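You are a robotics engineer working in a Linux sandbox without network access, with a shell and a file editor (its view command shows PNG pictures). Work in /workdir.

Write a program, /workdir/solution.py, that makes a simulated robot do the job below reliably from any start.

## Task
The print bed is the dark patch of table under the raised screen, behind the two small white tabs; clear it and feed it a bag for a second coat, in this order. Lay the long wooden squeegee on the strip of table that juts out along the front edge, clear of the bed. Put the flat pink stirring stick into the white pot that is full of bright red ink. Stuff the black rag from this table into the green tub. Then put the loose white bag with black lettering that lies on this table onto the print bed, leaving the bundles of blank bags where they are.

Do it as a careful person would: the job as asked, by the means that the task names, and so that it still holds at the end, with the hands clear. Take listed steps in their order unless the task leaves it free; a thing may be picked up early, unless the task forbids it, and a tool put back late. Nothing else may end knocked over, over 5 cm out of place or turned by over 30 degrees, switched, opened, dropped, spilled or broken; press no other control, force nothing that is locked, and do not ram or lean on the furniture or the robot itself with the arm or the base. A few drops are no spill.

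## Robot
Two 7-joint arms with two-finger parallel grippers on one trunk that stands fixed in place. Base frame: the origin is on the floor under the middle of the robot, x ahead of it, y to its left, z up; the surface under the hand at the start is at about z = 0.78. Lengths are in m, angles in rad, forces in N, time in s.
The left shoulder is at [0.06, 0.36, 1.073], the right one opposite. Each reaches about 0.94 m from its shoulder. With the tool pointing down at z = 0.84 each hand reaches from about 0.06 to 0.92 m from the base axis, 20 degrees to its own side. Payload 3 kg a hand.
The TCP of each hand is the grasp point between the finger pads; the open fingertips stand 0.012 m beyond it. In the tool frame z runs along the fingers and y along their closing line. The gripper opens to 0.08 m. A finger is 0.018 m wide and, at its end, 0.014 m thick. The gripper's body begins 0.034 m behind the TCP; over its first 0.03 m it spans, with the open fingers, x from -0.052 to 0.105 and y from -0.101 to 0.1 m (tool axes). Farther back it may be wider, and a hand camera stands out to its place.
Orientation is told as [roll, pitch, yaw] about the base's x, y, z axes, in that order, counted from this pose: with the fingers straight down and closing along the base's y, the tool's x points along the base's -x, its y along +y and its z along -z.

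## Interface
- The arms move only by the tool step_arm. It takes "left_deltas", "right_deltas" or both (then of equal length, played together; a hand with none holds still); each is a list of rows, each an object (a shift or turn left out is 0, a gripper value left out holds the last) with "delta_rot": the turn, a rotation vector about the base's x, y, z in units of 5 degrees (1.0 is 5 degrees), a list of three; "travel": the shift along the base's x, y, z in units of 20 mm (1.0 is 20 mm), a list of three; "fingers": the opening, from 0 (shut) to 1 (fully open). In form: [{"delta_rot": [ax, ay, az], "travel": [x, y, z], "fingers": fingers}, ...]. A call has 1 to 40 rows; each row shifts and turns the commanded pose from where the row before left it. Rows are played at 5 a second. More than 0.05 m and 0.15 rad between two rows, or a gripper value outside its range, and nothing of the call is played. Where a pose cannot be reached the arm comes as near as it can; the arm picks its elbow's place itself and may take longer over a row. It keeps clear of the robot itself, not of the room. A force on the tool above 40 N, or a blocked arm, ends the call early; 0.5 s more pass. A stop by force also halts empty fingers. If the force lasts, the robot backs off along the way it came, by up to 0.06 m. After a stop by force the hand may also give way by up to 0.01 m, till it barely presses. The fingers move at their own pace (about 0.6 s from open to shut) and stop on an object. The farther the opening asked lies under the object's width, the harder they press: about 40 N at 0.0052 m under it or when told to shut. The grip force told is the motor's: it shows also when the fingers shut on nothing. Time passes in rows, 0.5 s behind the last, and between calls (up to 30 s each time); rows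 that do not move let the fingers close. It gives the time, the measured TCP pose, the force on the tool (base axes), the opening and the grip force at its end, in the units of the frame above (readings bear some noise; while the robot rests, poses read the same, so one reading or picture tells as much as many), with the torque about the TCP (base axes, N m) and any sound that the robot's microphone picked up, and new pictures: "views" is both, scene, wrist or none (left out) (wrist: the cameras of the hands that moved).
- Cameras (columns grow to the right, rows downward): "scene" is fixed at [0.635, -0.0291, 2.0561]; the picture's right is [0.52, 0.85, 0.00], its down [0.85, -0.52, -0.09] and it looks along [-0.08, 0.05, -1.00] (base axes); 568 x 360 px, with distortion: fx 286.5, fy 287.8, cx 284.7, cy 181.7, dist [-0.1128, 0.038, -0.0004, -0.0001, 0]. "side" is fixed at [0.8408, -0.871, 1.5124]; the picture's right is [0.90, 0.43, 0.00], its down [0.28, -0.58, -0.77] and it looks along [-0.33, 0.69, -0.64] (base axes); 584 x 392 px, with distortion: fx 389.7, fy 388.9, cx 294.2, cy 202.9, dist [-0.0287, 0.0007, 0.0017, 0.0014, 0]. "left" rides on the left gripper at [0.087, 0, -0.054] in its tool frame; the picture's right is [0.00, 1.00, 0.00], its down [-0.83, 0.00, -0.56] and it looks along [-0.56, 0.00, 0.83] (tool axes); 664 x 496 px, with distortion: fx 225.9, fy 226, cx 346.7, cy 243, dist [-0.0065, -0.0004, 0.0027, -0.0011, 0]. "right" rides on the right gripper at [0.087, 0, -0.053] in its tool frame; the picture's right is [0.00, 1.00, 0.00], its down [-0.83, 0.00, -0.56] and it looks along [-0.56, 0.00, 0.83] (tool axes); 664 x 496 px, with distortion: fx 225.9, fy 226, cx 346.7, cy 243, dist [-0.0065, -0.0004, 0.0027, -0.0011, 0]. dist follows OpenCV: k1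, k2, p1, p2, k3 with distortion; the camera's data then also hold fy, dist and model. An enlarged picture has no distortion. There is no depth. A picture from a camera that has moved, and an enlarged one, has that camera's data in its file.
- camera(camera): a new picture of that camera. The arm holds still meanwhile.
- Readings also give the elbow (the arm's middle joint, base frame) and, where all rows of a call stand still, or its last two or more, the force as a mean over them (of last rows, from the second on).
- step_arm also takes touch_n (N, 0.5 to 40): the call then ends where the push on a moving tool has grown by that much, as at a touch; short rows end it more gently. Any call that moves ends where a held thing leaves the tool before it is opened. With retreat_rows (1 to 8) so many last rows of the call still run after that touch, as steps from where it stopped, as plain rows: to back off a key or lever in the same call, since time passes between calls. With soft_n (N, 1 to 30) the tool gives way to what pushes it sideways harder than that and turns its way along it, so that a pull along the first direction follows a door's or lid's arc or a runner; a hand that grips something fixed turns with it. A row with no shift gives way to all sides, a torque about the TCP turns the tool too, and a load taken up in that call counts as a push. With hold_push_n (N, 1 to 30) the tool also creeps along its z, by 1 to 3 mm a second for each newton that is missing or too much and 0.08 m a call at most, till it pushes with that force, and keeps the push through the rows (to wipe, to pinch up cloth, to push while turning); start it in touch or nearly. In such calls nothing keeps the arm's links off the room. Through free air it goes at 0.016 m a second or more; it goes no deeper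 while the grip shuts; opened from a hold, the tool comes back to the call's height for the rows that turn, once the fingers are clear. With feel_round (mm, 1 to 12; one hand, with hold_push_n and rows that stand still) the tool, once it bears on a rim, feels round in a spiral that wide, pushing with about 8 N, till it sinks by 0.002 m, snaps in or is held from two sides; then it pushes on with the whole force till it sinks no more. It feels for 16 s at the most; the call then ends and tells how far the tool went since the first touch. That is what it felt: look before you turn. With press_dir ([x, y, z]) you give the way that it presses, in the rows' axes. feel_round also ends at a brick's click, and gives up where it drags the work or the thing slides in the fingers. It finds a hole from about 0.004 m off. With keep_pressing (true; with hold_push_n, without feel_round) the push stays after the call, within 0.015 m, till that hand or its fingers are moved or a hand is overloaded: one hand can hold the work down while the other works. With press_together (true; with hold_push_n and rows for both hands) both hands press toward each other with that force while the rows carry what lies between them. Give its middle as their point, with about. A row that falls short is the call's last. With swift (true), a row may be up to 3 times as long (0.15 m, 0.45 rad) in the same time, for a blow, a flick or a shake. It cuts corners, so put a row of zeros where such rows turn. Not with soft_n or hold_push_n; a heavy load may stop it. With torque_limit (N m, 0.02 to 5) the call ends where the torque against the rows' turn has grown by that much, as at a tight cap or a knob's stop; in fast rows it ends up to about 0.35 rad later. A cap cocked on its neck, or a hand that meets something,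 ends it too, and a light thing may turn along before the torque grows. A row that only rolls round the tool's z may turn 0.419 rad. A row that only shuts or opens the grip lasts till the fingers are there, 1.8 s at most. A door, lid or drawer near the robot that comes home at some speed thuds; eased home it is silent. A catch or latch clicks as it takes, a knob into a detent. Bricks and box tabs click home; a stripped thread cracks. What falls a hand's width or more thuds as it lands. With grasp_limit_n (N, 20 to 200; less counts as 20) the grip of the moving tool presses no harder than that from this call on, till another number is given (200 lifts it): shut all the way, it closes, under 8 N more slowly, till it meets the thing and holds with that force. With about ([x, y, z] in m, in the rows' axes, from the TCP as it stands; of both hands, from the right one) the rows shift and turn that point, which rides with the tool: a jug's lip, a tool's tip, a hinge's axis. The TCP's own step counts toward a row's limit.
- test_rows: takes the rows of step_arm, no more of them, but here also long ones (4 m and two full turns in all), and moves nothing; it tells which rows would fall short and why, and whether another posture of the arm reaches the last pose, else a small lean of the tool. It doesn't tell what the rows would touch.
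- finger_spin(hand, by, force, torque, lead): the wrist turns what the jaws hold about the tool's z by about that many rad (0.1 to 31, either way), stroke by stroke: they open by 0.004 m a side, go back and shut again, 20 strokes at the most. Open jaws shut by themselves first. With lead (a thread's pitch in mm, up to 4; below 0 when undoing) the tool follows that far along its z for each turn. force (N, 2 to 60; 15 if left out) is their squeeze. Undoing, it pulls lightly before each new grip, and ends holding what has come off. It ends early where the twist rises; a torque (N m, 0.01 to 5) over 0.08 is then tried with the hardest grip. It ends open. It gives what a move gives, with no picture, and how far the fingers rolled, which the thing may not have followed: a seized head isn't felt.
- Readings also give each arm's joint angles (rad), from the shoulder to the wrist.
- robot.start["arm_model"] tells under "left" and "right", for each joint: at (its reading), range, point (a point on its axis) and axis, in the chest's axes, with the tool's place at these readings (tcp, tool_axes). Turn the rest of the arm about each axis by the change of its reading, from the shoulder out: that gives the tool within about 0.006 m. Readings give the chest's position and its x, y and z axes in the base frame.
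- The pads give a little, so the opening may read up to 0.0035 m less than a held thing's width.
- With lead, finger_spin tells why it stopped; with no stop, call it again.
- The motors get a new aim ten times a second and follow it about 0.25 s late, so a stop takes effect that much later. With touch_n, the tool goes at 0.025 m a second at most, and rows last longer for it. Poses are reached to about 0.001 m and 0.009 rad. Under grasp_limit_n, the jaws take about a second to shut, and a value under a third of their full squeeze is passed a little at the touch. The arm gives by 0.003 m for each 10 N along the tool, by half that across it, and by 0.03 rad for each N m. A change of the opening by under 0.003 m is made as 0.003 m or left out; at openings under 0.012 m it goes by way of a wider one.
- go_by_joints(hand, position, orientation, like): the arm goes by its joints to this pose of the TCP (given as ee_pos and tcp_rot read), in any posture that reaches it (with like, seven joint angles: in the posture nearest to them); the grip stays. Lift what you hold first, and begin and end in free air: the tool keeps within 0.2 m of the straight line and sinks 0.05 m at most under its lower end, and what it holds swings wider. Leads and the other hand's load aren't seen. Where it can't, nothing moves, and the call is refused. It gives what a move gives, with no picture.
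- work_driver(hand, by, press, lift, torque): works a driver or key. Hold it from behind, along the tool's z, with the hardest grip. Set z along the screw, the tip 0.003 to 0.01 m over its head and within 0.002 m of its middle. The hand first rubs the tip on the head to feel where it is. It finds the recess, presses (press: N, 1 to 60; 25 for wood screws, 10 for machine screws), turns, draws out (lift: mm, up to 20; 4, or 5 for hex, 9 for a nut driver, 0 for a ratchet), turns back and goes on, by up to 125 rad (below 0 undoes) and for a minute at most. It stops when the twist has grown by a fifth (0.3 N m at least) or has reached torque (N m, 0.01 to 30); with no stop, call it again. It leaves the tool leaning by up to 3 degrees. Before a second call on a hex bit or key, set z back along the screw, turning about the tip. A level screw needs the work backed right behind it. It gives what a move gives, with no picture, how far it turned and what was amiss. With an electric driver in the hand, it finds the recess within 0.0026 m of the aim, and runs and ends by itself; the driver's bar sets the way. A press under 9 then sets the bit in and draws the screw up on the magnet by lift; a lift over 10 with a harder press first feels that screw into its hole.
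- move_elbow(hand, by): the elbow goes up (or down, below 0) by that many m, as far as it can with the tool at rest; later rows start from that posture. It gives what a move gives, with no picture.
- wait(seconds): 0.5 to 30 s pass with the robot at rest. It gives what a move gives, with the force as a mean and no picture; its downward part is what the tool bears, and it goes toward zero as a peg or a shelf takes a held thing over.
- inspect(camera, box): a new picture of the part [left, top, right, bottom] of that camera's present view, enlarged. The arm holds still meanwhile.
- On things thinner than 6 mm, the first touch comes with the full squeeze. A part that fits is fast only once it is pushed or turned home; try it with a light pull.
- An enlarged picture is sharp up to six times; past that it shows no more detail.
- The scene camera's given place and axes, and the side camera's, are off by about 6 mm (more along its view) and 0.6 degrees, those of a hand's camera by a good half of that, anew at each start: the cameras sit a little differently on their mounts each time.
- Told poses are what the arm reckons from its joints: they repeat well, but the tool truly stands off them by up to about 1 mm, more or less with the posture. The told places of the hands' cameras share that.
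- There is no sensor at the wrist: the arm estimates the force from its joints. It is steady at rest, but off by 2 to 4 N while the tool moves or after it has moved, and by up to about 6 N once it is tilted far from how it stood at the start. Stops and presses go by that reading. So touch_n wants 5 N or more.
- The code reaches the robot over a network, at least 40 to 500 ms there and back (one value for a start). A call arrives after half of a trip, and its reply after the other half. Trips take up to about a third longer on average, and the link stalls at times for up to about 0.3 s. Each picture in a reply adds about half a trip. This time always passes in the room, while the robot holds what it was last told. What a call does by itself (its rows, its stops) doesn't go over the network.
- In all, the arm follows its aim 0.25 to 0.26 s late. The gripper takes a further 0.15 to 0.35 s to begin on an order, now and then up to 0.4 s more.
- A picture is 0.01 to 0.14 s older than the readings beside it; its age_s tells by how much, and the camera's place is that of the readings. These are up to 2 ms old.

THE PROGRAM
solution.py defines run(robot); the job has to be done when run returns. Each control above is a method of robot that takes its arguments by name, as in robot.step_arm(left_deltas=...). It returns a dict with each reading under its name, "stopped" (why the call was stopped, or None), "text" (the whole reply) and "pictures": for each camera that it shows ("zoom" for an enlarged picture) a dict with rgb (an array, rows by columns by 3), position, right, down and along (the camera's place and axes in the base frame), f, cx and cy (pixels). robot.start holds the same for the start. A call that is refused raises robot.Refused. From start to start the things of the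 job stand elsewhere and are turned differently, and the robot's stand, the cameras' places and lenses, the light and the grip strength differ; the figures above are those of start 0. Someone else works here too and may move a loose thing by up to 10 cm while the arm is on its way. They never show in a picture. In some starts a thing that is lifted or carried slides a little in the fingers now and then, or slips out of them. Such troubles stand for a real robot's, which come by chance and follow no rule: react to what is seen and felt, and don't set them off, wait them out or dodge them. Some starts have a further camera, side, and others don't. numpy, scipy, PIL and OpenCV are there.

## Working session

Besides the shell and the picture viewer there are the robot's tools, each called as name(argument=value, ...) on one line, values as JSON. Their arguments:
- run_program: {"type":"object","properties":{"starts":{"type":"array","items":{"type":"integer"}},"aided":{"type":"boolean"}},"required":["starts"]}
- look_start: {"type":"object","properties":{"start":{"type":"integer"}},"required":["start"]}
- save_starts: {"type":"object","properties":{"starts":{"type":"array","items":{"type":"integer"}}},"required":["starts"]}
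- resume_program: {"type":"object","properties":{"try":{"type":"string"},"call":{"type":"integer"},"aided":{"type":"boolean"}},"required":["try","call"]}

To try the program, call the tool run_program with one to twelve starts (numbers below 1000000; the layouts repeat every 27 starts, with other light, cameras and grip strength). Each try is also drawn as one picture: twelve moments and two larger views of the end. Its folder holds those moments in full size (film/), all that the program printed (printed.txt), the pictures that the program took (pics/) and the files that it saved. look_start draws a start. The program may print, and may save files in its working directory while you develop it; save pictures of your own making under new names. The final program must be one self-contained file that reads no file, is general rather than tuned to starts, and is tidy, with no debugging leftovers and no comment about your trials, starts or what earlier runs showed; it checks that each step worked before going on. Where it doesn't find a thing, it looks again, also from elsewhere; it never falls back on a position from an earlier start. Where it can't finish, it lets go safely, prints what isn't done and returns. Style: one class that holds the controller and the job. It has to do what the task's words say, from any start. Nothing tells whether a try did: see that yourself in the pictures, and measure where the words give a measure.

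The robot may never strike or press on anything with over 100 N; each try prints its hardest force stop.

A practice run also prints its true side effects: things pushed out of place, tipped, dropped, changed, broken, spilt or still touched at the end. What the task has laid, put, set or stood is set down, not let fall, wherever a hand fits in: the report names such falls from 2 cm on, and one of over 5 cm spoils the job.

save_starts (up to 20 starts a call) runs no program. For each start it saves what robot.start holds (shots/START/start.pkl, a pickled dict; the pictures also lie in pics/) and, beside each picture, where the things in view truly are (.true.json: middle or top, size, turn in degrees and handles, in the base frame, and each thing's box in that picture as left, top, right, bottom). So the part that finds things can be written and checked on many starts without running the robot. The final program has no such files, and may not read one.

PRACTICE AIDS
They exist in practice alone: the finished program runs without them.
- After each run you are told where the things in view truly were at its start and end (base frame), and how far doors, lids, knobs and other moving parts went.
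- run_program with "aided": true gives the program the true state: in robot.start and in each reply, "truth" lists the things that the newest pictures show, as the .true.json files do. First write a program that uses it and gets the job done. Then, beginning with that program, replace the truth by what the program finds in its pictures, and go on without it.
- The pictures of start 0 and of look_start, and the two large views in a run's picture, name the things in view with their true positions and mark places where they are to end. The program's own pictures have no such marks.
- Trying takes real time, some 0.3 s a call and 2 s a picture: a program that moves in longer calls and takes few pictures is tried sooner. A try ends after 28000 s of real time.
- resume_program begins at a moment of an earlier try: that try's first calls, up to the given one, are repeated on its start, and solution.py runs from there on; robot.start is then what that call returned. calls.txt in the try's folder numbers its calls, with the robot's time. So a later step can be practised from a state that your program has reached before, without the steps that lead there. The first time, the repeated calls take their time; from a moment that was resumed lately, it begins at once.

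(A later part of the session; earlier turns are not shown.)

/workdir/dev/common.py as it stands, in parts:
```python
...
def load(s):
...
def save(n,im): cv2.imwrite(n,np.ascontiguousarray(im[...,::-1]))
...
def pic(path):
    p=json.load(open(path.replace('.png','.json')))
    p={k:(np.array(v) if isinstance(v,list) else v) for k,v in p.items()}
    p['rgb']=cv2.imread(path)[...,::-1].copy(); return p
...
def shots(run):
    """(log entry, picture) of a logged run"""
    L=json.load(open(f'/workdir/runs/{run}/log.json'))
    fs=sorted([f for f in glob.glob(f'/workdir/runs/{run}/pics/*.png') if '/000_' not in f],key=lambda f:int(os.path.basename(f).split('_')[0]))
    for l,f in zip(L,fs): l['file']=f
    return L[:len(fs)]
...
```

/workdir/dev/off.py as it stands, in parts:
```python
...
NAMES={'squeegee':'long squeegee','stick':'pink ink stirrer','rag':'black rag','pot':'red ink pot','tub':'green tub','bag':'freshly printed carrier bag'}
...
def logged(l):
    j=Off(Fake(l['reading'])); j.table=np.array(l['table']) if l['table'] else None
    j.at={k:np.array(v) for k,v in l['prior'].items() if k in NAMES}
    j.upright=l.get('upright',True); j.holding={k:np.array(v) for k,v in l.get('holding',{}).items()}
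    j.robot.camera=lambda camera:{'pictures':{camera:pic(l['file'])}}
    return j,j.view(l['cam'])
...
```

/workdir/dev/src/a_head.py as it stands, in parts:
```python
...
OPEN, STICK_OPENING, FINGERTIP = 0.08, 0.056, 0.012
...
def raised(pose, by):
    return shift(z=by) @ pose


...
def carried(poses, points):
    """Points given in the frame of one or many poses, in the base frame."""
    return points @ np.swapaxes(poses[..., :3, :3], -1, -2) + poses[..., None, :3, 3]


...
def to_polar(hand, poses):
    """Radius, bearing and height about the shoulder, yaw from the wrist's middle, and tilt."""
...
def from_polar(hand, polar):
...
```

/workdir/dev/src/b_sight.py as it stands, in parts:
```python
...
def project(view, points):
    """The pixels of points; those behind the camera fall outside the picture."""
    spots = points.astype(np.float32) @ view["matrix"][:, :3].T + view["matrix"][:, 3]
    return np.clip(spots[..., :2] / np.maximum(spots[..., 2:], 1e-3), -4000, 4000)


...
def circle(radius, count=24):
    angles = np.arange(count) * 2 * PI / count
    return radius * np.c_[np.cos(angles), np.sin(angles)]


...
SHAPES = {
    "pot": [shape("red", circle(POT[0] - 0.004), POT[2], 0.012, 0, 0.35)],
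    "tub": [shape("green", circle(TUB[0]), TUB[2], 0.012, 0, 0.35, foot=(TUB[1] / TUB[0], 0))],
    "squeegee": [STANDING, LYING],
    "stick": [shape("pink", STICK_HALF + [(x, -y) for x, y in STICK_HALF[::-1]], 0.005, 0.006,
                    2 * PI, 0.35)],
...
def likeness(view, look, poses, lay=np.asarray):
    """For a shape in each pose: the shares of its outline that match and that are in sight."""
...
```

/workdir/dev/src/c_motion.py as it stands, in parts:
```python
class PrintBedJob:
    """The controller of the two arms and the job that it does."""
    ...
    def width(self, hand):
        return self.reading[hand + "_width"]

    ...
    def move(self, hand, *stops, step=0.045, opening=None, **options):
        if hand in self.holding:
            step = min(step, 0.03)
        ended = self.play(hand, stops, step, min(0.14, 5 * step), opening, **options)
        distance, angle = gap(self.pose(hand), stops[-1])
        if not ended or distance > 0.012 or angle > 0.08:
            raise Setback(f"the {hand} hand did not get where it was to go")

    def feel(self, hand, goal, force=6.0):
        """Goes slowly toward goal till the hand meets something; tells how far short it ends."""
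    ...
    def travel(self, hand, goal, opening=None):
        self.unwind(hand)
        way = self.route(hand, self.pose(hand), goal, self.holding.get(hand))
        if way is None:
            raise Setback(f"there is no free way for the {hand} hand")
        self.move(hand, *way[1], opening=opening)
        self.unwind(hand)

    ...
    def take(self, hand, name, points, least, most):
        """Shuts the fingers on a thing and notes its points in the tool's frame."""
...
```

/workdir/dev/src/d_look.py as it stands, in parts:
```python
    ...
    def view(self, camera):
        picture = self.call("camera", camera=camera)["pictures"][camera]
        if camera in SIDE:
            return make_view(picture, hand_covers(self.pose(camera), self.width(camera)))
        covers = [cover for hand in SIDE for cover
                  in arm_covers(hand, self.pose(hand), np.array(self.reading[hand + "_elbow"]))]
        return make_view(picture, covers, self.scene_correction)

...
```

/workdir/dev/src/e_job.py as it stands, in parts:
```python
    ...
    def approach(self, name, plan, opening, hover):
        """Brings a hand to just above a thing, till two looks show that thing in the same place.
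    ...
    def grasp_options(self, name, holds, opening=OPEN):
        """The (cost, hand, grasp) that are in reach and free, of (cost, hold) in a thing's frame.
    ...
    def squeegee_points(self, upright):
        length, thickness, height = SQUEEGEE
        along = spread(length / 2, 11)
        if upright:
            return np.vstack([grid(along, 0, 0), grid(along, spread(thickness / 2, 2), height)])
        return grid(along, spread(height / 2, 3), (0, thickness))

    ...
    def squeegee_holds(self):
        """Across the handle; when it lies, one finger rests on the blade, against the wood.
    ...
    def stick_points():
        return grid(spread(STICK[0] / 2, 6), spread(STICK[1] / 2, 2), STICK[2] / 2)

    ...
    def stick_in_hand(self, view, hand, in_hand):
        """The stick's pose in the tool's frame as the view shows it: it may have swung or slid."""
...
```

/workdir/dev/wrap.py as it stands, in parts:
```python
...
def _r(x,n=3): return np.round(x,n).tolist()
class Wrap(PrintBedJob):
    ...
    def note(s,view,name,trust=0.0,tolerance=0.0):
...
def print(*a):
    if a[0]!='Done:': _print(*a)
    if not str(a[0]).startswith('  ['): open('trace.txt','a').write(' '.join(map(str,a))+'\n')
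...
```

run_program(starts=[49,50,54,55,56,57,61,66,52,67], aided=true)

```text
start 49: the program ran to its end; ended at 378 s after 166 calls; force stops 0; side effects: none; picture: runs/028_start49/film.png
truly, at the start (base frame, m): long squeegee middle [0.732, -0.029, 0.821], turned -154.0 degrees; table front strip top [0.325, -0.445, 0.78], turned -90.0 degrees; pink ink stirrer middle [0.896, 0.144, 0.783], turned 126.0 degrees; red ink pot middle [0.31, 0.207, 0.828], turned -122.0 degrees; black rag middle [0.709, -0.182, 0.789], its own corners [[0.64, -0.234, 0.78], [0.773, -0.239, 0.78], [0.78, -0.118, 0.78], [0.628, -0.118, 0.784]], 72% lying open; green tub middle [0.426, -0.089, 0.835], turned -110.0 degrees; freshly printed carrier bag middle [0.713, 0.563, 0.812], its own corners [[0.742, 0.905, 0.819], [0.391, 0.48, 0.78], [0.681, 0.23, 0.78], [1.033, 0.645, 0.782]], 100% lying open; print bed top [0.742, 0.007, 0.78], turned -90.0 degrees; lid middle [0.727, -0.416, 1.008], turned 4.0 degrees; large thinner bottle middle [0.727, -0.416, 0.896], turned 4.0 degrees; green ink pot middle [0.625, -0.45, 0.828], turned -50.0 degrees; red tool tin middle [0.85, -0.403, 0.865], turned -85.0 degrees
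truly, at the end (base frame, m): long squeegee middle [0.326, -0.382, 0.79], turned -88.0 degrees; table front strip top [0.325, -0.445, 0.78], turned -90.0 degrees; pink ink stirrer middle [0.285, 0.211, 0.855], turned -16.0 degrees; red ink pot middle [0.304, 0.209, 0.828], turned -123.0 degrees; black rag middle [0.437, -0.092, 0.812], its own corners [[0.427, -0.145, 0.784], [0.426, -0.124, 0.784], [0.451, -0.038, 0.793], [0.404, -0.062, 0.788]], 22% lying open; green tub middle [0.426, -0.089, 0.835], turned -110.0 degrees; freshly printed carrier bag middle [0.751, -0.002, 0.781], its own corners [[0.555, 0.28, 0.78], [0.547, -0.278, 0.78], [0.946, -0.285, 0.78], [0.955, 0.275, 0.78]], 100% lying open; print bed top [0.742, 0.007, 0.78], turned -90.0 degrees
truly, parts that move: printing screen turns from 0 (shut) to 100 (open) degrees: 100 at the start, 100 to 100 on the way, 100 at the end; left wing screw turns from 0 (shut) to 180 (open) degrees: -0 at the start, -0 to -0 on the way, -0 at the end; middle wing screw turns from 0 (shut) to 180 (open) degrees: -0 at the start, -0 to -0 on the way, -0 at the end
  [53 113s 157s] STOP stopped in row 8 (left hand): the arm was blocked (hand on something outside); the commanded pose is now the measured one
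putting the stick into the red ink: the stick cannot be brought to the pot
  [56 120s 172s] STOP stopped in row 19 (left hand): the held thing left the tool; the commanded pose is now the measured one
taking the hands clear: what the left hand held has slipped out of it
  [66 144s 201s] note#15 right stick NOT SEEN 
real 703s, cpu 42s, calls 166, pictures 34, t 378

start 50: the program ran to its end; ended at 295 s after 129 calls; force stops 0; side effects: none; picture: runs/028_start50/film.png
truly, at the start (base frame, m): long squeegee middle [0.7, -0.054, 0.821], turned 162.0 degrees; table front strip top [0.375, -0.645, 0.78], turned -90.0 degrees; pink ink stirrer middle [0.793, -0.208, 0.783], turned -25.0 degrees; red ink pot middle [0.295, -0.056, 0.828], turned 111.0 degrees; black rag middle [0.759, -0.382, 0.789], its own corners [[0.691, -0.434, 0.78], [0.823, -0.439, 0.78], [0.83, -0.317, 0.78], [0.678, -0.318, 0.784]], 72% lying open; green tub middle [0.374, -0.331, 0.835], turned -65.0 degrees; freshly printed carrier bag middle [0.763, 0.363, 0.812], its own corners [[0.792, 0.705, 0.819], [0.441, 0.28, 0.78], [0.731, 0.03, 0.78], [1.083, 0.445, 0.782]], 100% lying open; print bed top [0.792, -0.193, 0.78], turned -90.0 degrees; lid middle [0.777, -0.616, 1.008], turned 4.0 degrees
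truly, at the end (base frame, m): long squeegee middle [0.42, -0.693, 0.79], turned 88.0 degrees; table front strip top [0.375, -0.645, 0.78], turned -90.0 degrees; pink ink stirrer middle [0.275, -0.059, 0.854], turned 6.0 degrees; red ink pot middle [0.293, -0.057, 0.828], turned 111.0 degrees; black rag middle [0.369, -0.33, 0.816], its own corners [[0.326, -0.289, 0.859], [0.353, -0.376, 0.784], [0.41, -0.365, 0.784], [0.379, -0.286, 0.784]], 28% lying open; green tub middle [0.374, -0.331, 0.835], turned -65.0 degrees; freshly printed carrier bag middle [0.797, -0.192, 0.78], its own corners [[0.598, 0.088, 0.78], [0.597, -0.472, 0.78], [0.997, -0.472, 0.78], [0.998, 0.088, 0.78]], 100% lying open; print bed top [0.792, -0.193, 0.78], turned -90.0 degrees
truly, parts that move: middle wing screw turns from 0 (shut) to 180 (open) degrees: -0 at the start, -0 to -0 on the way, -0 at the end; left wing screw turns from 0 (shut) to 180 (open) degrees: -0 at the start, -0 to -0 on the way, -0 at the end; printing screen turns from 0 (shut) to 100 (open) degrees: 100 at the start, 100 to 100 on the way, 100 at the end
  [9 16s 46s] thought 9.5s before test_rows
real 652s, cpu 38s, calls 129, pictures 27, t 294

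start 54: the program ran to its end; ended at 268 s after 112 calls; force stops 0; side effects: none; picture: runs/028_start54/film.png
truly, at the start (base frame, m): long squeegee middle [0.552, -0.03, 0.822], turned -64.0 degrees; table front strip top [0.325, -0.545, 0.78], turned -90.0 degrees; pink ink stirrer middle [0.858, -0.181, 0.783], turned 2.0 degrees; red ink pot middle [0.319, -0.066, 0.828], turned -12.0 degrees; black rag middle [0.709, -0.282, 0.789], its own corners [[0.641, -0.334, 0.78], [0.773, -0.339, 0.78], [0.78, -0.217, 0.78], [0.628, -0.218, 0.784]], 72% lying open; green tub middle [0.449, -0.369, 0.835], turned -146.0 degrees; freshly printed carrier bag middle [0.713, 0.463, 0.812], its own corners [[0.742, 0.805, 0.819], [0.391, 0.38, 0.78], [0.681, 0.13, 0.78], [1.033, 0.545, 0.782]], 100% lying open; print bed top [0.742, -0.093, 0.78], turned -90.0 degrees; lid middle [0.727, -0.516, 1.008], turned 4.0 degrees; large thinner bottle middle [0.727, -0.516, 0.896], turned 4.0 degrees; green ink pot middle [0.625, -0.55, 0.828], turned -50.0 degrees; black ink pot middle [0.53, -0.695, 0.823], turned 30.0 degrees
truly, at the end (base frame, m): long squeegee middle [0.286, -0.597, 0.79], turned -89.0 degrees; table front strip top [0.325, -0.545, 0.78], turned -90.0 degrees; pink ink stirrer middle [0.307, -0.082, 0.855], turned 44.0 degrees; red ink pot middle [0.319, -0.066, 0.828], turned -12.0 degrees; black rag middle [0.451, -0.369, 0.819], its own corners [[0.411, -0.403, 0.786], [0.449, -0.423, 0.784], [0.477, -0.333, 0.784], [0.447, -0.321, 0.784]], 23% lying open; green tub middle [0.449, -0.369, 0.835], turned -146.0 degrees; freshly printed carrier bag middle [0.755, -0.097, 0.78], its own corners [[0.555, 0.183, 0.78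], [0.556, -0.377, 0.78], [0.956, -0.376, 0.78], [0.955, 0.184, 0.78]], 100% lying open; print bed top [0.742, -0.093, 0.78], turned -90.0 degrees
truly, parts that move: printing screen turns from 0 (shut) to 100 (open) degrees: 100 at the start, 100 to 100 on the way, 100 at the end; left wing screw turns from 0 (shut) to 180 (open) degrees: -0 at the start, -0 to -0 on the way, -0 at the end
  [9 20s 52s] thought 9.6s before test_rows
real 574s, cpu 30s, calls 112, pictures 23, t 267

start 55: the program ran to its end; ended at 262 s after 124 calls; force stops 0; side effects: none; picture: runs/028_start55/film.png
truly, at the start (base frame, m): long squeegee middle [0.561, -0.09, 0.822], turned -62.0 degrees; table front strip top [0.325, -0.595, 0.78], turned -90.0 degrees; pink ink stirrer middle [0.862, 0.014, 0.783], turned 150.0 degrees; red ink pot middle [0.299, -0.168, 0.828], turned 76.0 degrees; black rag middle [0.709, -0.332, 0.789], its own corners [[0.641, -0.384, 0.78], [0.773, -0.389, 0.78], [0.78, -0.267, 0.78], [0.628, -0.268, 0.784]], 72% lying open; green tub middle [0.447, -0.47, 0.835], turned 173.0 degrees; freshly printed carrier bag middle [0.713, 0.413, 0.812], its own corners [[0.742, 0.755, 0.819], [0.391, 0.33, 0.78], [0.681, 0.08, 0.78], [1.033, 0.495, 0.782]], 100% lying open; print bed top [0.742, -0.143, 0.78], turned -90.0 degrees; lid middle [0.727, -0.566, 1.008], turned 4.0 degrees; large thinner bottle middle [0.727, -0.566, 0.896], turned 4.0 degrees; green ink pot middle [0.625, -0.6, 0.828], turned -50.0 degrees; red tool tin middle [0.85, -0.553, 0.865], turned -85.0 degrees
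truly, at the end (base frame, m): long squeegee middle [0.339, -0.752, 0.79], turned -90.0 degrees; table front strip top [0.325, -0.595, 0.78], turned -90.0 degrees; pink ink stirrer middle [0.3, -0.166, 0.854], turned 135.0 degrees; red ink pot middle [0.312, -0.179, 0.828], turned 75.0 degrees; black rag middle [0.45, -0.48, 0.815], its own corners [[0.395, -0.488, 0.784], [0.428, -0.515, 0.788], [0.482, -0.512, 0.784], [0.495, -0.474, 0.784]], 25% lying open; green tub middle [0.447, -0.47, 0.835], turned 173.0 degrees; freshly printed carrier bag middle [0.746, -0.14, 0.782], its own corners [[0.536, 0.133, 0.78], [0.563, -0.426, 0.78], [0.952, -0.414, 0.78], [0.936, 0.146, 0.78]], 100% lying open; print bed top [0.742, -0.143, 0.78], turned -90.0 degrees
truly, parts that move: printing screen turns from 0 (shut) to 100 (open) degrees: 100 at the start, 100 to 100 on the way, 100 at the end
  [7 13s 28s] thought 9.6s before test_rows
real 525s, cpu 32s, calls 124, pictures 24, t 262

start 56: the program ran to its end; ended at 263 s after 120 calls; force stops 0; side effects: none; picture: runs/028_start56/film.png
truly, at the start (base frame, m): long squeegee middle [0.562, -0.016, 0.822], turned 122.0 degrees; table front strip top [0.325, -0.545, 0.78], turned -90.0 degrees; pink ink stirrer middle [0.768, -0.014, 0.783], turned 133.0 degrees; red ink pot middle [0.35, 0.064, 0.828], turned -167.0 degrees; black rag middle [0.709, -0.282, 0.789], its own corners [[0.641, -0.334, 0.78], [0.773, -0.339, 0.78], [0.78, -0.217, 0.78], [0.628, -0.218, 0.784]], 72% lying open; green tub middle [0.282, -0.442, 0.835], turned -163.0 degrees; freshly printed carrier bag middle [0.713, 0.463, 0.812], its own corners [[0.742, 0.805, 0.819], [0.391, 0.38, 0.78],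 [0.681, 0.13, 0.78], [1.033, 0.545, 0.782]], 100% lying open; print bed top [0.742, -0.093, 0.78], turned -90.0 degrees; lid middle [0.727, -0.516, 1.008], turned 4.0 degrees; large thinner bottle middle [0.727, -0.516, 0.896], turned 4.0 degrees; green ink pot middle [0.625, -0.55, 0.828], turned -50.0 degrees
truly, at the end (base frame, m): long squeegee middle [0.315, -0.183, 0.79], turned 90.0 degrees; table front strip top [0.325, -0.545, 0.78], turned -90.0 degrees; pink ink stirrer middle [0.338, 0.051, 0.854], turned -132.0 degrees; red ink pot middle [0.35, 0.064, 0.828], turned -167.0 degrees; black rag middle [0.283, -0.442, 0.808], its own corners [[0.257, -0.484, 0.784], [0.302, -0.493, 0.786], [0.301, -0.447, 0.784], [0.231, -0.412, 0.823]], 26% lying open; green tub middle [0.282, -0.442, 0.835], turned -163.0 degrees; freshly printed carrier bag middle [0.742, -0.097, 0.78], its own corners [[0.54, 0.182, 0.78], [0.544, -0.378, 0.78], [0.943, -0.376, 0.78], [0.94, 0.184, 0.78]], 100% lying open; print bed top [0.742, -0.093, 0.78], turned -90.0 degrees
truly, parts that move: printing screen turns from 0 (shut) to 100 (open) degrees: 100 at the start, 100 to 100 on the way, 100 at the end
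real 554s, cpu 28s, calls 120, pictures 23, t 263

start 57: the program ran to its end; ended at 287 s after 115 calls; force stops 0; side effects: none; picture: runs/028_start57/film.png
truly, at the start (base frame, m): long squeegee middle [0.548, -0.029, 0.821], turned 92.0 degrees; table front strip top [0.325, -0.545, 0.78], turned -90.0 degrees; pink ink stirrer middle [0.789, -0.145, 0.783], turned 32.0 degrees; red ink pot middle [0.311, -0.124, 0.828], turned -179.0 degrees; black rag middle [0.709, -0.282, 0.789], its own corners [[0.64, -0.334, 0.78], [0.773, -0.339, 0.78], [0.78, -0.218, 0.78], [0.628, -0.218, 0.784]], 72% lying open; green tub middle [0.386, -0.498, 0.835], turned -36.0 degrees; freshly printed carrier bag middle [0.713, 0.463, 0.812], its own corners [[0.742, 0.805, 0.819], [0.391, 0.38, 0.78], [0.681, 0.13, 0.78], [1.033, 0.545, 0.782]], 100% lying open; print bed top [0.742, -0.093, 0.78], turned -90.0 degrees; lid middle [0.727, -0.516, 1.008], turned 4.0 degrees
truly, at the end (base frame, m): long squeegee middle [0.336, -0.797, 0.79], turned 89.0 degrees; table front strip top [0.325, -0.545, 0.78], turned -90.0 degrees; pink ink stirrer middle [0.296, -0.135, 0.854], turned 35.0 degrees; red ink pot middle [0.311, -0.124, 0.828], turned -179.0 degrees; black rag middle [0.395, -0.493, 0.813], its own corners [[0.373, -0.552, 0.784], [0.441, -0.5, 0.83], [0.429, -0.454, 0.849], [0.355, -0.469, 0.82]], 30% lying open; green tub middle [0.386, -0.498, 0.835], turned -36.0 degrees; freshly printed carrier bag middle [0.746, -0.08, 0.78], its own corners [[0.543, 0.198, 0.78], [0.549, -0.361, 0.78], [0.949, -0.358, 0.78], [0.943, 0.202, 0.78]], 100% lying open; print bed top [0.742, -0.093, 0.78], turned -90.0 degrees
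truly, parts that move: printing screen turns from 0 (shut) to 100 (open) degrees: 100 at the start, 100 to 100 on the way, 100 at the end
  [9 20s 47s] thought 10.1s before test_rows
real 585s, cpu 32s, calls 115, pictures 24, t 286

start 61: the program ran to its end; ended at 458 s after 176 calls; force stops 0; side effects: none; picture: runs/028_start61/film.png
truly, at the start (base frame, m): long squeegee middle [0.846, 0.042, 0.821], turned -24.0 degrees; table front strip top [0.325, -0.545, 0.78], turned -90.0 degrees; pink ink stirrer middle [0.854, -0.097, 0.783], turned 172.0 degrees; red ink pot middle [0.243, -0.071, 0.828], turned -124.0 degrees; black rag middle [0.709, -0.282, 0.789], its own corners [[0.64, -0.334, 0.78], [0.773, -0.339, 0.78], [0.78, -0.218, 0.78], [0.628, -0.218, 0.784]], 72% lying open; green tub middle [0.314, -0.234, 0.835], turned 173.0 degrees; freshly printed carrier bag middle [0.713, 0.463, 0.812], its own corners [[0.742, 0.805, 0.819], [0.391, 0.38, 0.78], [0.681, 0.13, 0.78], [1.033, 0.545, 0.782]], 100% lying open; print bed top [0.742, -0.093, 0.78], turned -90.0 degrees; lid middle [0.727, -0.516, 1.008], turned 4.0 degrees; large thinner bottle middle [0.727, -0.516, 0.896], turned 4.0 degrees; green ink pot middle [0.625, -0.55, 0.828], turned -50.0 degrees
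truly, at the end (base frame, m): long squeegee middle [0.286, -0.639, 0.79], turned 92.0 degrees; table front strip top [0.325, -0.545, 0.78], turned -90.0 degrees; pink ink stirrer middle [0.242, -0.072, 0.854], turned -135.0 degrees; red ink pot middle [0.254, -0.06, 0.828], turned -123.0 degrees; black rag middle [0.321, -0.251, 0.813], its own corners [[0.302, -0.277, 0.784], [0.353, -0.275, 0.795], [0.318, -0.202, 0.785], [0.284, -0.228, 0.788]], 21% lying open; green tub middle [0.314, -0.234, 0.835], turned 173.0 degrees; freshly printed carrier bag middle [0.749, -0.105, 0.78], its own corners [[0.553, 0.177, 0.78], [0.546, -0.382, 0.78], [0.946, -0.388, 0.78], [0.953, 0.172, 0.78]], 100% lying open; print bed top [0.742, -0.093, 0.78], turned -90.0 degrees
truly, parts that move: printing screen turns from 0 (shut) to 100 (open) degrees: 100 at the start, 100 to 100 on the way, 100 at the end; left wing screw turns from 0 (shut) to 180 (open) degrees: -0 at the start, -0 to -0 on the way, -0 at the end; middle wing screw turns from 0 (shut) to 180 (open) degrees: -0 at the start, -0 to -0 on the way, -0 at the end
  [41 102s 140s] note#10 right squeegee   moved 0.039 0 BIG err [0.034, -0.014] -179.4 up
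  [45 111s 155s] note#11 right squeegee   moved 0.039 1 BIG err [-0.002, 0.002] 179.7 up
  [55 139s 188s] STOP stopped in row 8 (right hand): the held thing left the tool; the commanded pose is now the measured one
  [55 139s 188s] SOUND .0001, 1.0]] | heard: thud | stopped in row 8 (right hand): the held thing left the tool; the commanded pose is now the meas
  [55 139s 188s] MOVE FAILED right 0.724 1.058 goal [0.435, -0.936, -0.209, -1.355, 0.615, 0.183] span 0.334 q [0.66, 0.23, -0.154, 1.955, 0.281, 1.018, 1.016] t: 139.3 | left_ee_pos: [0.2708, 0.5988, 1.2394] | left_tcp_rot: [0.002, -0.005, -0.452] | left_forc
laying the squeegee on the front strip: what the right hand held has slipped out of it
  [72 190s 252s] STOP stopped in row 34 (right hand): the held thing left the tool; the commanded pose is now the measured one
  [72 190s 252s] SOUND .0001, 1.0]] | heard: thud | stopped in row 34 (right hand): the held thing left the tool; the commanded pose is now the mea
  [72 190s 252s] MOVE FAILED right 0.026 0.005 goal [0.386, -0.776, -0.242, 1.559, 0.052, 0.0] span 0.308 q [-0.033, 0.0, -0.74, 2.744, -0.094, 0.438, -2.253] t: 190.5 | left_ee_pos: [0.2709, 0.5989, 1.2394] | left_tcp_rot: [0.002, -0.007, -0.452] | left_force
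laying the squeegee on the front strip: what the right hand held has slipped out of it
real 799s, cpu 59s, calls 176, pictures 35, t 457

start 66: the program ran to its end; ended at 241 s after 115 calls; force stops 0; side effects: none; picture: runs/028_start66/film.png
truly, at the start (base frame, m): long squeegee middle [0.571, -0.12, 0.822], turned -24.0 degrees; table front strip top [0.325, -0.645, 0.78], turned -90.0 degrees; pink ink stirrer middle [0.872, -0.2, 0.783], turned 168.0 degrees; red ink pot middle [0.317, -0.093, 0.828], turned 79.0 degrees; black rag middle [0.709, -0.382, 0.789], its own corners [[0.64, -0.434, 0.78], [0.773, -0.439, 0.78], [0.78, -0.318, 0.78], [0.628, -0.318, 0.784]], 72% lying open; green tub middle [0.264, -0.312, 0.835], turned 94.0 degrees; freshly printed carrier bag middle [0.713, 0.363, 0.812], its own corners [[0.742, 0.705, 0.819], [0.391, 0.28, 0.78], [0.681, 0.03, 0.78], [1.033, 0.445, 0.782]], 100% lying open; print bed top [0.742, -0.193, 0.78], turned -90.0 degrees; lid middle [0.727, -0.616, 1.008], turned 4.0 degrees
truly, at the end (base frame, m): long squeegee middle [0.321, -0.558, 0.79], turned -91.0 degrees; table front strip top [0.325, -0.645, 0.78], turned -90.0 degrees; pink ink stirrer middle [0.317, -0.099, 0.854], turned -150.0 degrees; red ink pot middle [0.331, -0.089, 0.828], turned 79.0 degrees; black rag middle [0.267, -0.306, 0.809], its own corners [[0.218, -0.316, 0.785], [0.261, -0.368, 0.784], [0.274, -0.355, 0.79], [0.321, -0.318, 0.791]], 25% lying open; green tub middle [0.264, -0.312, 0.835], turned 94.0 degrees; freshly printed carrier bag middle [0.742, -0.186, 0.78], its own corners [[0.535, 0.089, 0.78], [0.55, -0.471, 0.78], [0.948, -0.461, 0.78], [0.935, 0.099, 0.78]],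 100% lying open; print bed top [0.742, -0.193, 0.78], turned -90.0 degrees
truly, parts that move: printing screen turns from 0 (shut) to 100 (open) degrees: 100 at the start, 100 to 100 on the way, 100 at the end; middle wing screw turns from 0 (shut) to 180 (open) degrees: -0 at the start, -0 to -0 on the way, -0 at the end; right wing screw turns from 0 (shut) to 180 (open) degrees: -0 at the start, -0 to -0 on the way, -0 at the end
  [23 48s 86s] STOP stopped in row 1 (right hand): the held thing left the tool; the commanded pose is now the measured one
laying the squeegee on the front strip: what the right hand held has slipped out of it
real 538s, cpu 30s, calls 115, pictures 23, t 241

start 52: the program ran to its end; ended at 346 s after 138 calls; force stops 0; side effects: none; picture: runs/028_start52/film.png
truly, at the start (base frame, m): long squeegee middle [0.581, 0.129, 0.821], turned -23.0 degrees; table front strip top [0.325, -0.345, 0.78], turned -90.0 degrees; pink ink stirrer middle [0.916, 0.244, 0.783], turned 12.0 degrees; red ink pot middle [0.285, 0.146, 0.828], turned 7.0 degrees; black rag middle [0.709, -0.082, 0.789], its own corners [[0.641, -0.134, 0.78], [0.773, -0.139, 0.78], [0.78, -0.018, 0.78], [0.628, -0.018, 0.784]], 72% lying open; green tub middle [0.394, -0.098, 0.835], turned -88.0 degrees; freshly printed carrier bag middle [0.713, 0.663, 0.812], its own corners [[0.742, 1.005, 0.819], [0.391, 0.58, 0.78], [0.681, 0.33, 0.78], [1.033, 0.745, 0.782]], 100% lying open; print bed top [0.742, 0.107, 0.78], turned -90.0 degrees; lid middle [0.727, -0.316, 1.008], turned 4.0 degrees; large thinner bottle middle [0.727, -0.316, 0.896], turned 4.0 degrees; green ink pot middle [0.625, -0.35, 0.828], turned -50.0 degrees
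truly, at the end (base frame, m): long squeegee middle [0.279, -0.457, 0.79], turned -90.0 degrees; table front strip top [0.325, -0.345, 0.78], turned -90.0 degrees; pink ink stirrer middle [0.271, 0.159, 0.854], turned -47.0 degrees; red ink pot middle [0.284, 0.146, 0.828], turned 7.0 degrees; black rag middle [0.404, -0.101, 0.807], its own corners [[0.41, -0.136, 0.784], [0.438, -0.126, 0.784], [0.44, -0.066, 0.785], [0.391, -0.052, 0.784]], 24% lying open; green tub middle [0.394, -0.098, 0.835], turned -88.0 degrees; freshly printed carrier bag middle [0.741, 0.104, 0.78], its own corners [[0.543, 0.385, 0.78], [0.54, -0.175, 0.78], [0.939, -0.178, 0.78], [0.943, 0.382, 0.78]], 100% lying open; print bed top [0.742, 0.107, 0.78], turned -90.0 degrees
truly, parts that move: printing screen turns from 0 (shut) to 100 (open) degrees: 100 at the start, 100 to 100 on the way, 100 at the end
  [9 21s 45s] thought 11.4s before step_arm
real 701s, cpu 35s, calls 138, pictures 26, t 345

start 67: the program ran to its end; ended at 286 s after 118 calls; force stops 0; side effects: none; picture: runs/028_start67/film.png
truly, at the start (base frame, m): long squeegee middle [0.825, 0.03, 0.821], turned 14.0 degrees; table front strip top [0.375, -0.595, 0.78], turned -90.0 degrees; pink ink stirrer middle [0.88, -0.206, 0.783], turned -156.0 degrees; red ink pot middle [0.324, -0.045, 0.828], turned 96.0 degrees; black rag middle [0.759, -0.332, 0.789], its own corners [[0.691, -0.384, 0.78], [0.823, -0.389, 0.78], [0.83, -0.267, 0.78], [0.678, -0.268, 0.784]], 72% lying open; green tub middle [0.484, -0.281, 0.835], turned 131.0 degrees; freshly printed carrier bag middle [0.763, 0.413, 0.812], its own corners [[0.792, 0.755, 0.819], [0.441, 0.33, 0.78], [0.731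, 0.08, 0.78], [1.083, 0.495, 0.782]], 100% lying open; print bed top [0.792, -0.143, 0.78], turned -90.0 degrees; lid middle [0.777, -0.566, 1.008], turned 4.0 degrees; large thinner bottle middle [0.777, -0.566, 0.896], turned 4.0 degrees; green ink pot middle [0.675, -0.6, 0.828], turned -50.0 degrees; banded bag bundle middle [0.811, 0.506, 0.813], turned -89.0 degrees; banded bag bundle middle [0.814, 0.495, 0.804], turned -88.0 degrees
truly, at the end (base frame, m): long squeegee middle [0.368, -0.553, 0.79], turned -88.0 degrees; table front strip top [0.375, -0.595, 0.78], turned -90.0 degrees; pink ink stirrer middle [0.313, -0.055, 0.854], turned -147.0 degrees; red ink pot middle [0.326, -0.044, 0.828], turned 96.0 degrees; black rag middle [0.485, -0.281, 0.818], its own corners [[0.435, -0.308, 0.784], [0.478, -0.306, 0.784], [0.495, -0.225, 0.784], [0.499, -0.237, 0.784]], 23% lying open; green tub middle [0.484, -0.281, 0.835], turned 131.0 degrees; freshly printed carrier bag middle [0.794, -0.141, 0.78], its own corners [[0.587, 0.134, 0.78], [0.601, -0.425, 0.78], [1.001, -0.416, 0.78], [0.987, 0.144, 0.78]], 100% lying open; print bed top [0.792, -0.143, 0.78], turned -90.0 degrees
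truly, parts that move: printing screen turns from 0 (shut) to 100 (open) degrees: 100 at the start, 100 to 100 on the way, 100 at the end; left wing screw turns from 0 (shut) to 180 (open) degrees: -0 at the start, -0 to -0 on the way, -0 at the end; middle wing screw turns from 0 (shut) to 180 (open) degrees: -0 at the start, -0 to -0 on the way, -0 at the end; right wing screw turns from 0 (shut) to 180 (open) degrees: -0 at the start, -0 to -0 on the way, -0 at the end
  [9 20s 42s] thought 9.9s before step_arm
real 615s, cpu 31s, calls 118, pictures 23, t 286
```

```bash
cd /workdir; sed -n 20,45p runs/028_start49/trace.txt | cut -c1-260; echo; sed -n 12,45p runs/028_start61/trace.txt | cut -c1-200; echo; sed -n 10,45p runs/028_start66/trace.txt | cut -c1-200
```

```text
  [33 79s 112s] joints left [-0.775, -0.745, -0.049, 2.307, -0.035, 1.578, -1.262]
  [34 79s 112s] plan stick left [0.81, 0.09] -> [0.25, 1.15]  2.6s
  [37 85s 118s] note#10 left stick   moved 0.001 2 err [-0.003, -0.004] 0.2
  [39 90s 124s] note#11 left stick   moved 0.004 0 err [0.001, -0.003] 0.4
  [41 91s 126s] note#12 left stick   moved 0.004 1 err [0.003, -0.005] 0.9
  [44 98s 132s] feel short 0.0076 z 0.7946 F [1.6, -1.1, -0.6]
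  [46 100s 136s] take stick 0.027 0.7949
  [51 107s 148s] note#13 left pot   moved 0.007 0 err [0.005, -0.002]
  [51 107s 148s] stick in hand changed 0.089 1.48 err [0.046, -0.016, 0.069] (was [0.005, -0.002, -0.008]) tilt 70 vs 17
  [53 113s 157s] STOP stopped in row 8 (left hand): the arm was blocked (hand on something outside); the commanded pose is now the measured one
  [54 114s 159s] feel short 0.1145 z 1.0173 F [-1.5, -1.3, 0.2]
putting the stick into the red ink: the stick cannot be brought to the pot
  [56 120s 172s] STOP stopped in row 19 (left hand): the held thing left the tool; the commanded pose is now the measured one
taking the hands clear: what the left hand held has slipped out of it
  [61 133s 188s] joints left [0.133, -0.518, 0.066, 2.224, -0.079, 1.822, -0.267]
  [62 133s 189s] note#14 left pot   moved 0.009 0 err [0.003, -0.0]
  [62 133s 189s] stick in pot? False
  [64 138s 194s] joints left [-0.771, -0.735, -0.049, 2.299, -0.038, 1.585, -1.264]
  [66 144s 201s] note#15 right stick NOT SEEN 
  [68 147s 205s] note#16 right stick   err [-0.007, -0.005] -0.0
  [70 154s 215s] plan stick left [0.64, -0.14] -> [0.25, -2.02]  3.4s
  [73 161s 221s] joints left [0.478, 0.534, -0.101, 1.595, -0.26, 1.288, -0.738]
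  [74 161s 222s] note#17 left stick   moved 0.009 0 err [0.002, -0.003] 0.1
  [76 163s 225s] note#18 left stick   moved 0.001 0 err [0.001, -0.002] -0.2
  [79 170s 231s] feel short 0.0074 z 0.7953 F [0.3, -0.5, -0.5]
  [81 172s 235s] take stick 0.0178 0.7957

  [12 36s 48s] joints left [-0.805, -0.738, -0.031, 2.302, -0.019, 1.58, -1.274]
  [13 36s 49s] plan squeegee left [0.86, -2.46] -> [0.58, -2.31]  0.3s
  [16 45s 57s] joints left [0.522, 0.585, -0.105, 1.29, -0.162, 0.92, -2.583]
  [17 45s 61s] note#5 left squeegee   moved 0.010 3 err [0.002, 0.001] 179.5 up
  [19 48s 68s] note#6 left squeegee   moved 0.003 1 err [0.002, -0.002] -179.6 up
  [21 56s 74s] feel short 0.0014 z 0.8450 F [-1.9, -2.1, -0.1]
  [22 58s 77s] take squeegee 0.0239 0.8453
  [27 70s 97s] feel short 0.0146 z 0.8456 F [0.1, -1.2, -2.7]
  [33 79s 110s] note#8 left squeegee   moved 0.001 0 err [0.002, 0.0] 179.5 up
  [35 90s 125s] plan squeegee right [0.64, 1.13] -> [0.5, 1.82]  4.4s
  [38 98s 132s] joints right [0.539, -0.042, 0.188, 2.382, -0.187, 0.412, -2.772]
  [39 98s 134s] note#9 right squeegee   moved 0.004 1 err [-0.001, 0.002] -179.9 up
  [41 102s 140s] note#10 right squeegee   moved 0.039 0 BIG err [0.034, -0.014] -179.4 up
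  [42 102s 149s] plan squeegee right [0.65, 1.19] -> [0.47, 1.77]  4.2s
  [45 111s 155s] note#11 right squeegee   moved 0.039 1 BIG err [-0.002, 0.002] 179.7 up
  [46 111s 163s] plan squeegee right [0.63, -2.02] -> [0.44, -1.36]  3.7s
  [48 124s 172s] note#12 right squeegee   moved 0.011 0 err [0.006, -0.005] 179.5 up
  [50 126s 175s] note#13 right squeegee   moved 0.004 0 err [0.01, -0.008] 179.5 up
  [52 133s 180s] feel short 0.0010 z 0.8468 F [-0.7, -1.1, 0.5]
  [53 135s 182s] take squeegee 0.0241 0.8471
  [55 139s 188s] STOP stopped in row 8 (right hand): the held thing left the tool; the commanded pose is now the measured one
  [55 139s 188s] SOUND .0001, 1.0]] | heard: thud | stopped in row 8 (right hand): the held thing left the tool; the commanded pose is now the meas
  [55 139s 188s] MOVE FAILED right 0.724 1.058 goal [0.435, -0.936, -0.209, -1.355, 0.615, 0.183] span 0.334 q [0.66, 0.23, -0.154, 1.955, 0.281, 1.018, 1.016] t: 139.3 | left_ee_pos: [0.2708, 0.5988,
laying the squeegee on the front strip: what the right hand held has slipped out of it
  [57 147s 196s] joints right [-0.735, -0.749, -0.079, 2.311, -0.049, 1.573, -1.248]
  [59 155s 203s] joints right [0.291, 0.112, 0.082, 1.353, 0.086, 1.909, 0.398]
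  [60 155s 207s] note#14 right squeegee   err [0.002, -0.005] -179.5 lying
  [61 155s 217s] plan squeegee right [0.56, -1.96] -> [0.39, 1.56]  4.2s
  [64 166s 223s] note#15 right squeegee   moved 0.003 0 err [0.004, -0.002] -179.3 lying
  [66 170s 228s] note#16 right squeegee   moved 0.002 0 err [0.004, -0.004] -179.8 lying
  [69 179s 237s] feel short 0.0085 z 0.8014 F [0.7, -1.4, 1.7]
  [70 181s 240s] take squeegee 0.0609 0.803
  [72 190s 252s] STOP stopped in row 34 (right hand): the held thing left the tool; the commanded pose is now the measured one
  [72 190s 252s] SOUND .0001, 1.0]] | heard: thud | stopped in row 34 (right hand): the held thing left the tool; the commanded pose is now the mea

Done: finding the things
  [10 16s 54s] plan squeegee right [0.57, 1.49] -> [0.34, 1.41]  4.4s
  [13 30s 60s] joints right [0.677, 0.314, -0.012, 1.758, -0.356, 1.309, -0.871]
  [14 30s 62s] note#5 right squeegee   moved 0.002 0 err [0.001, 0.0] 179.5 up
  [16 34s 67s] note#6 right squeegee   moved 0.005 1 err [0.003, -0.004] -179.1 up
  [18 40s 73s] feel short 0.0012 z 0.8450 F [-0.6, -0.6, 0.8]
  [19 42s 75s] take squeegee 0.0239 0.8453
  [23 48s 86s] STOP stopped in row 1 (right hand): the held thing left the tool; the commanded pose is now the measured one
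laying the squeegee on the front strip: what the right hand held has slipped out of it
  [27 58s 98s] note#8 right squeegee   err [-0.003, -0.002] -0.3 lying
Done: laying the squeegee on the front strip
  [28 58s 104s] plan stick right [0.76, 1.93] -> [0.33, 2.03]  2.4s
  [31 70s 113s] joints right [0.429, 0.59, -0.204, 1.662, -0.136, 0.545, -2.555]
  [32 70s 114s] note#9 right stick   moved 0.002 1 err [-0.002, -0.003] 0.2
  [34 72s 117s] note#10 right stick   moved 0.001 0 err [-0.003, -0.002] 0.3
  [37 78s 124s] feel short 0.0071 z 0.7950 F [2.1, -1.1, 1.4]
  [39 81s 127s] take stick 0.0274 0.7953
  [44 87s 140s] note#11 right pot   moved 0.009 0 err [-0.0, -0.008]
  [44 87s 140s] stick in hand changed 0.001 0.01 err [0.0, -0.003, 0.002] (was [0.0, -0.002, 0.002]) tilt 68 vs 68
  [50 103s 179s] feel short 0.0020 z 0.9141 F [0.3, -0.4, 1.5]
  [51 103s 180s] note#12 right pot   moved 0.014 0 err [-0.004, -0.002]
  [56 109s 189s] note#13 right pot   moved 0.003 0 err [-0.003, -0.005]
  [56 109s 189s] stick in pot? True
Done: putting the stick into the red ink
  [57 109s 192s] plan rag right [0.64, 0.72] -> [0.22, -0.51]  1.3s
  [60 115s 198s] note#14 right rag   moved 0.005 0 err [-0.006, 0.001]
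  [62 118s 201s] note#15 right rag   moved 0.002 0 err [-0.007, -0.001]
  [65 125s 215s] feel short 0.0077 z 0.7937 F [0.7, -0.6, 0.9]
  [67 132s 238s] take rag 0.0023 0.7936
  [72 138s 262s] note#16 right tub   moved 0.007 0 err [0.0, -0.001]
  [74 147s 291s] feel short 0.0012 z 0.8917 F [0.3, 0.5, 0.0]
  [80 153s 312s] note#17 right tub   moved 0.003 0 err [0.0, 0.002]
  [80 153s 312s] rag in tub? True ([0.267, -0.306, 0.809], 0.857)
Done: stuffing the rag into the green tub
  [82 159s 320s] joints right [-0.738, -0.744, -0.079, 2.304, -0.044, 1.58, -1.246]
  [83 161s 322s] joints left [-0.778, -0.745, -0.049, 2.307, -0.031, 1.573, -1.271]
```

View /workdir/runs/028_start49/film.png

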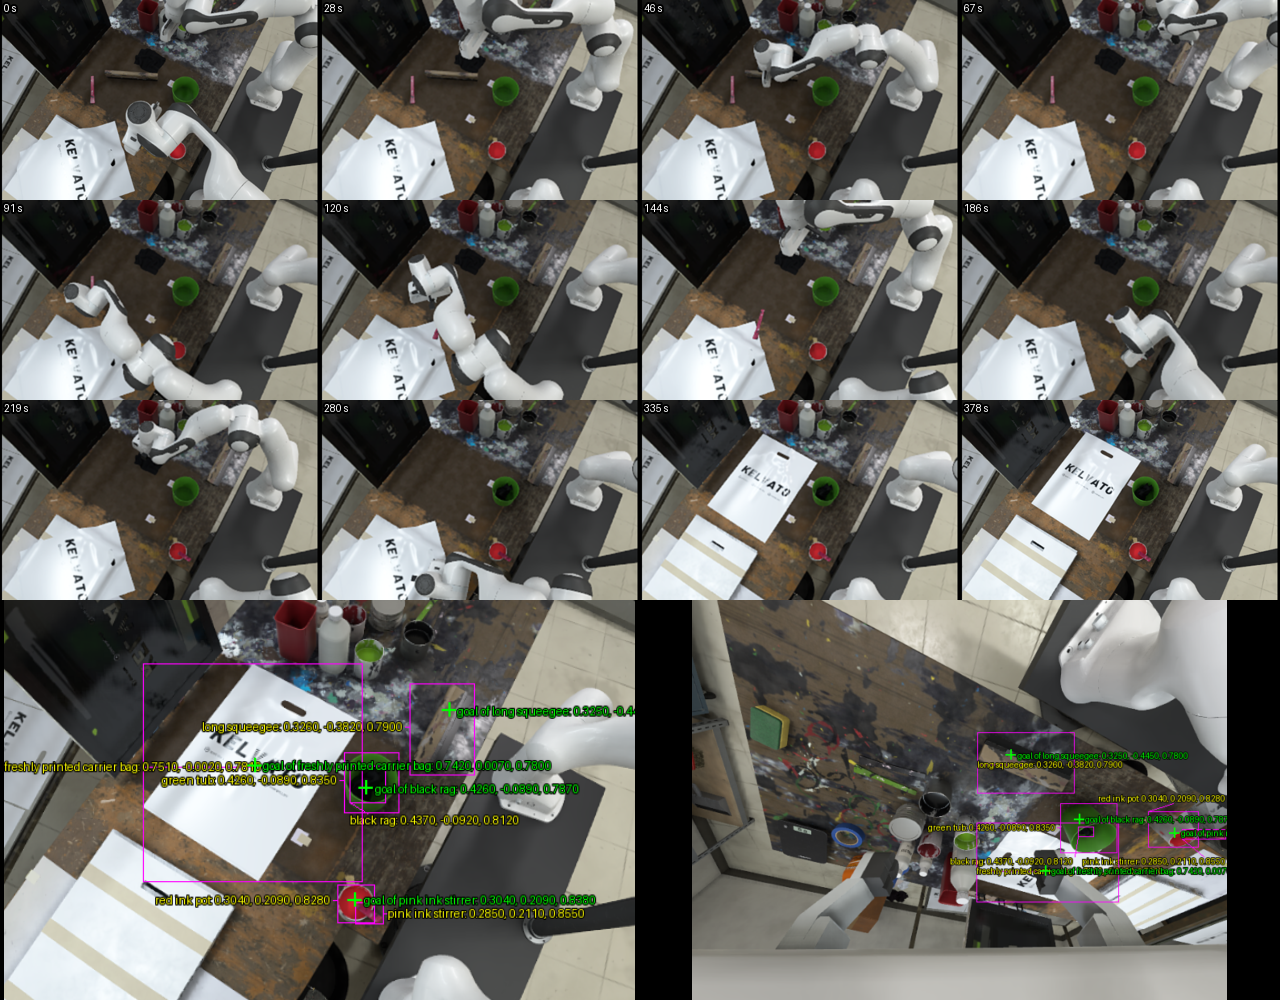

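```bash
cd /workdir; sed -n 12,30p runs/028_start67/trace.txt | cut -c1-160; cat > dev/x7.py <<'E'
def body(j):
    h='right'
    def show(tag):
        j.view(h); x=j.now.get(NAMES['squeegee'])
        rel=None if x is None else _r(np.linalg.inv(j.pose(h))@(*x['centre'],1),4)[:3]
        print(tag,'t',j.reading['t'],'w',j.width(h),'z',_r(j.pose(h)[2,3],4),rel,x and (x['tilt'],x['foot_top_z']),j.reading[h+'_joint angles'])
    j.note(j.view(h),'squeegee')
    def plan():
        o=[g for g in j.grasp_options('squeegee',j.squeegee_holds()) if g[1]==h]
        return h,o[0][2],None
    _,g,_=PrintBedJob.approach(j,'squeegee',plan,OPEN,.08)
    j.move(h,raised(g,.025)); j.feel(h,raised(g,-.008)); j.take(h,'squeegee',j.squeegee_points(False),.05,.07); show('held')
    home=raised(j.pose(h),.035); j.move(h,home,step=.012)
    pol=to_polar(h,home); print(_r(pol))
    for k,yaw in enumerate((-1.96,pol[3],0.3)):
        far=from_polar(h,np.array([[.62,.55,pol[2],yaw,pol[4],pol[5]]]))[0]
        j.travel(h,far); show('far')
        j.travel(h,home); show('home')
E
python - <<'E'
import json
L=json.load(open('/workdir/runs/028_start67/log.json'))
for i,l in enumerate(L[:11]): print(i+1,l['n'],l['what'],l['upright'])
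E
cd dev; cat > /tmp/d49.py <<'E'
import sys; sys.path.insert(0,'/workdir/dev')
from off import *
ims=[]
for run,i in (('028_start49',13),('026_start43',26)):
    l=shots(run)[i-1]; j,v=logged(l); h=l['cam']; P=j.holding[h]; Q=j.stick_points()
    R=Rotation.align_vectors(P-P.mean(0),Q-Q.mean(0))[0].as_matrix(); ih=np.eye(4); ih[:3,:3]=R; ih[:3,3]=P.mean(0)-R@Q.mean(0)
    look={**SHAPES["stick"][0], "margin": 0.002}
    p=pic(l['file']); im=p['rgb'].copy()
    for c,pose in (((0,255,0),ih),((0,255,255),j.stick_in_hand(v,h,ih))):
        print(run,likeness(v,look,(j.pose(h)@pose)[None]))
        for u in project(v,carried(j.pose(h)@pose,look['points'])): cv2.circle(im,(int(u[0]),int(u[1])),1,c,-1)
    ims.append(cv2.resize(im[130:480,200:500],None,fx=2,fy=2))
save('/workdir/out/m.png',np.hstack(ims))
E
python /tmp/d49.py
```

```text
  [11 36s 56s] joints right [-0.775, -0.745, -0.051, 2.307, -0.031, 1.576, -1.271]
  [12 36s 57s] TEST left hand would fall short: row 32, 33, 34, 35 (row 32: the arm would meet the other arm; short by 0.008 m and 0.035 rad; no clear posture r
  [13 36s 58s] plan squeegee right [0.85, 2.1] -> [0.38, 1.43]  5.3s
  [16 46s 66s] joints right [0.356, 0.595, 0.096, 1.283, 0.091, 0.888, -3.505]
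  [17 46s 69s] note#5 right squeegee   moved 0.002 1 err [0.003, 0.004] -0.2 up
  [19 49s 74s] note#6 right squeegee   moved 0.005 1 err [0.007, 0.002] 0.5 up
  [21 56s 80s] feel short 0.0022 z 0.8450 F [-0.2, 0.2, 0.5]
  [22 58s 83s] take squeegee 0.024 0.8455
  [27 74s 110s] feel short 0.0167 z 0.8357 F [-0.6, -0.8, -3.1]
  [31 84s 121s] joints right [-0.586, -0.086, 0.41, 2.391, -0.504, 1.375, -1.665]
  [33 86s 122s] joints right [-0.586, -0.086, 0.408, 2.391, -0.504, 1.375, -1.665]
  [35 88s 126s] note#8 right squeegee   moved 0.013 1 err [-0.001, -0.003] 0.4 lying
Done: laying the squeegee on the front strip
  [36 88s 132s] plan stick right [0.78, 2.66] -> [0.37, 1.96]  2.5s
  [39 100s 141s] joints right [0.026, 0.634, 0.143, 1.587, 0.094, 0.557, -3.562]
  [40 100s 142s] note#9 right stick   moved 0.006 2 err [0.001, 0.001] -179.6
  [42 103s 146s] note#10 right stick   moved 0.001 0 err [0.001, 0.001] -179.6
  [45 110s 153s] feel short 0.0071 z 0.7950 F [-1.8, 1.0, 1.9]
  [47 113s 157s] take stick 0.0266 0.7952
1 3 take_stock/take_stock/view True
2 4 take_stock/take_stock/view True
3 5 take_stock/take_stock/view True
4 9 take_stock/take_stock/overlook/view True
5 17 lay_squeegee/approach/approach/look_over/glance/view True
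6 19 lay_squeegee/approach/approach/glance/view True
7 25 lay_squeegee/glance/view True
8 35 lay_squeegee/look_over/glance/view False
9 40 pot_stick/approach/approach/look_over/glance/view False
10 42 pot_stick/approach/approach/glance/view False
11 52 pot_stick/lower_into_pot/look_over/glance/view False
028_start49 (array([0.09907027], dtype=float32), array([0.6953125]))
028_start49 (array([0.14229481], dtype=float32), array([0.21875]))
026_start43 (array([0.0032463], dtype=float32), array([0.3046875]))
026_start43 (array([0.26656824], dtype=float32), array([0.4375]))
```

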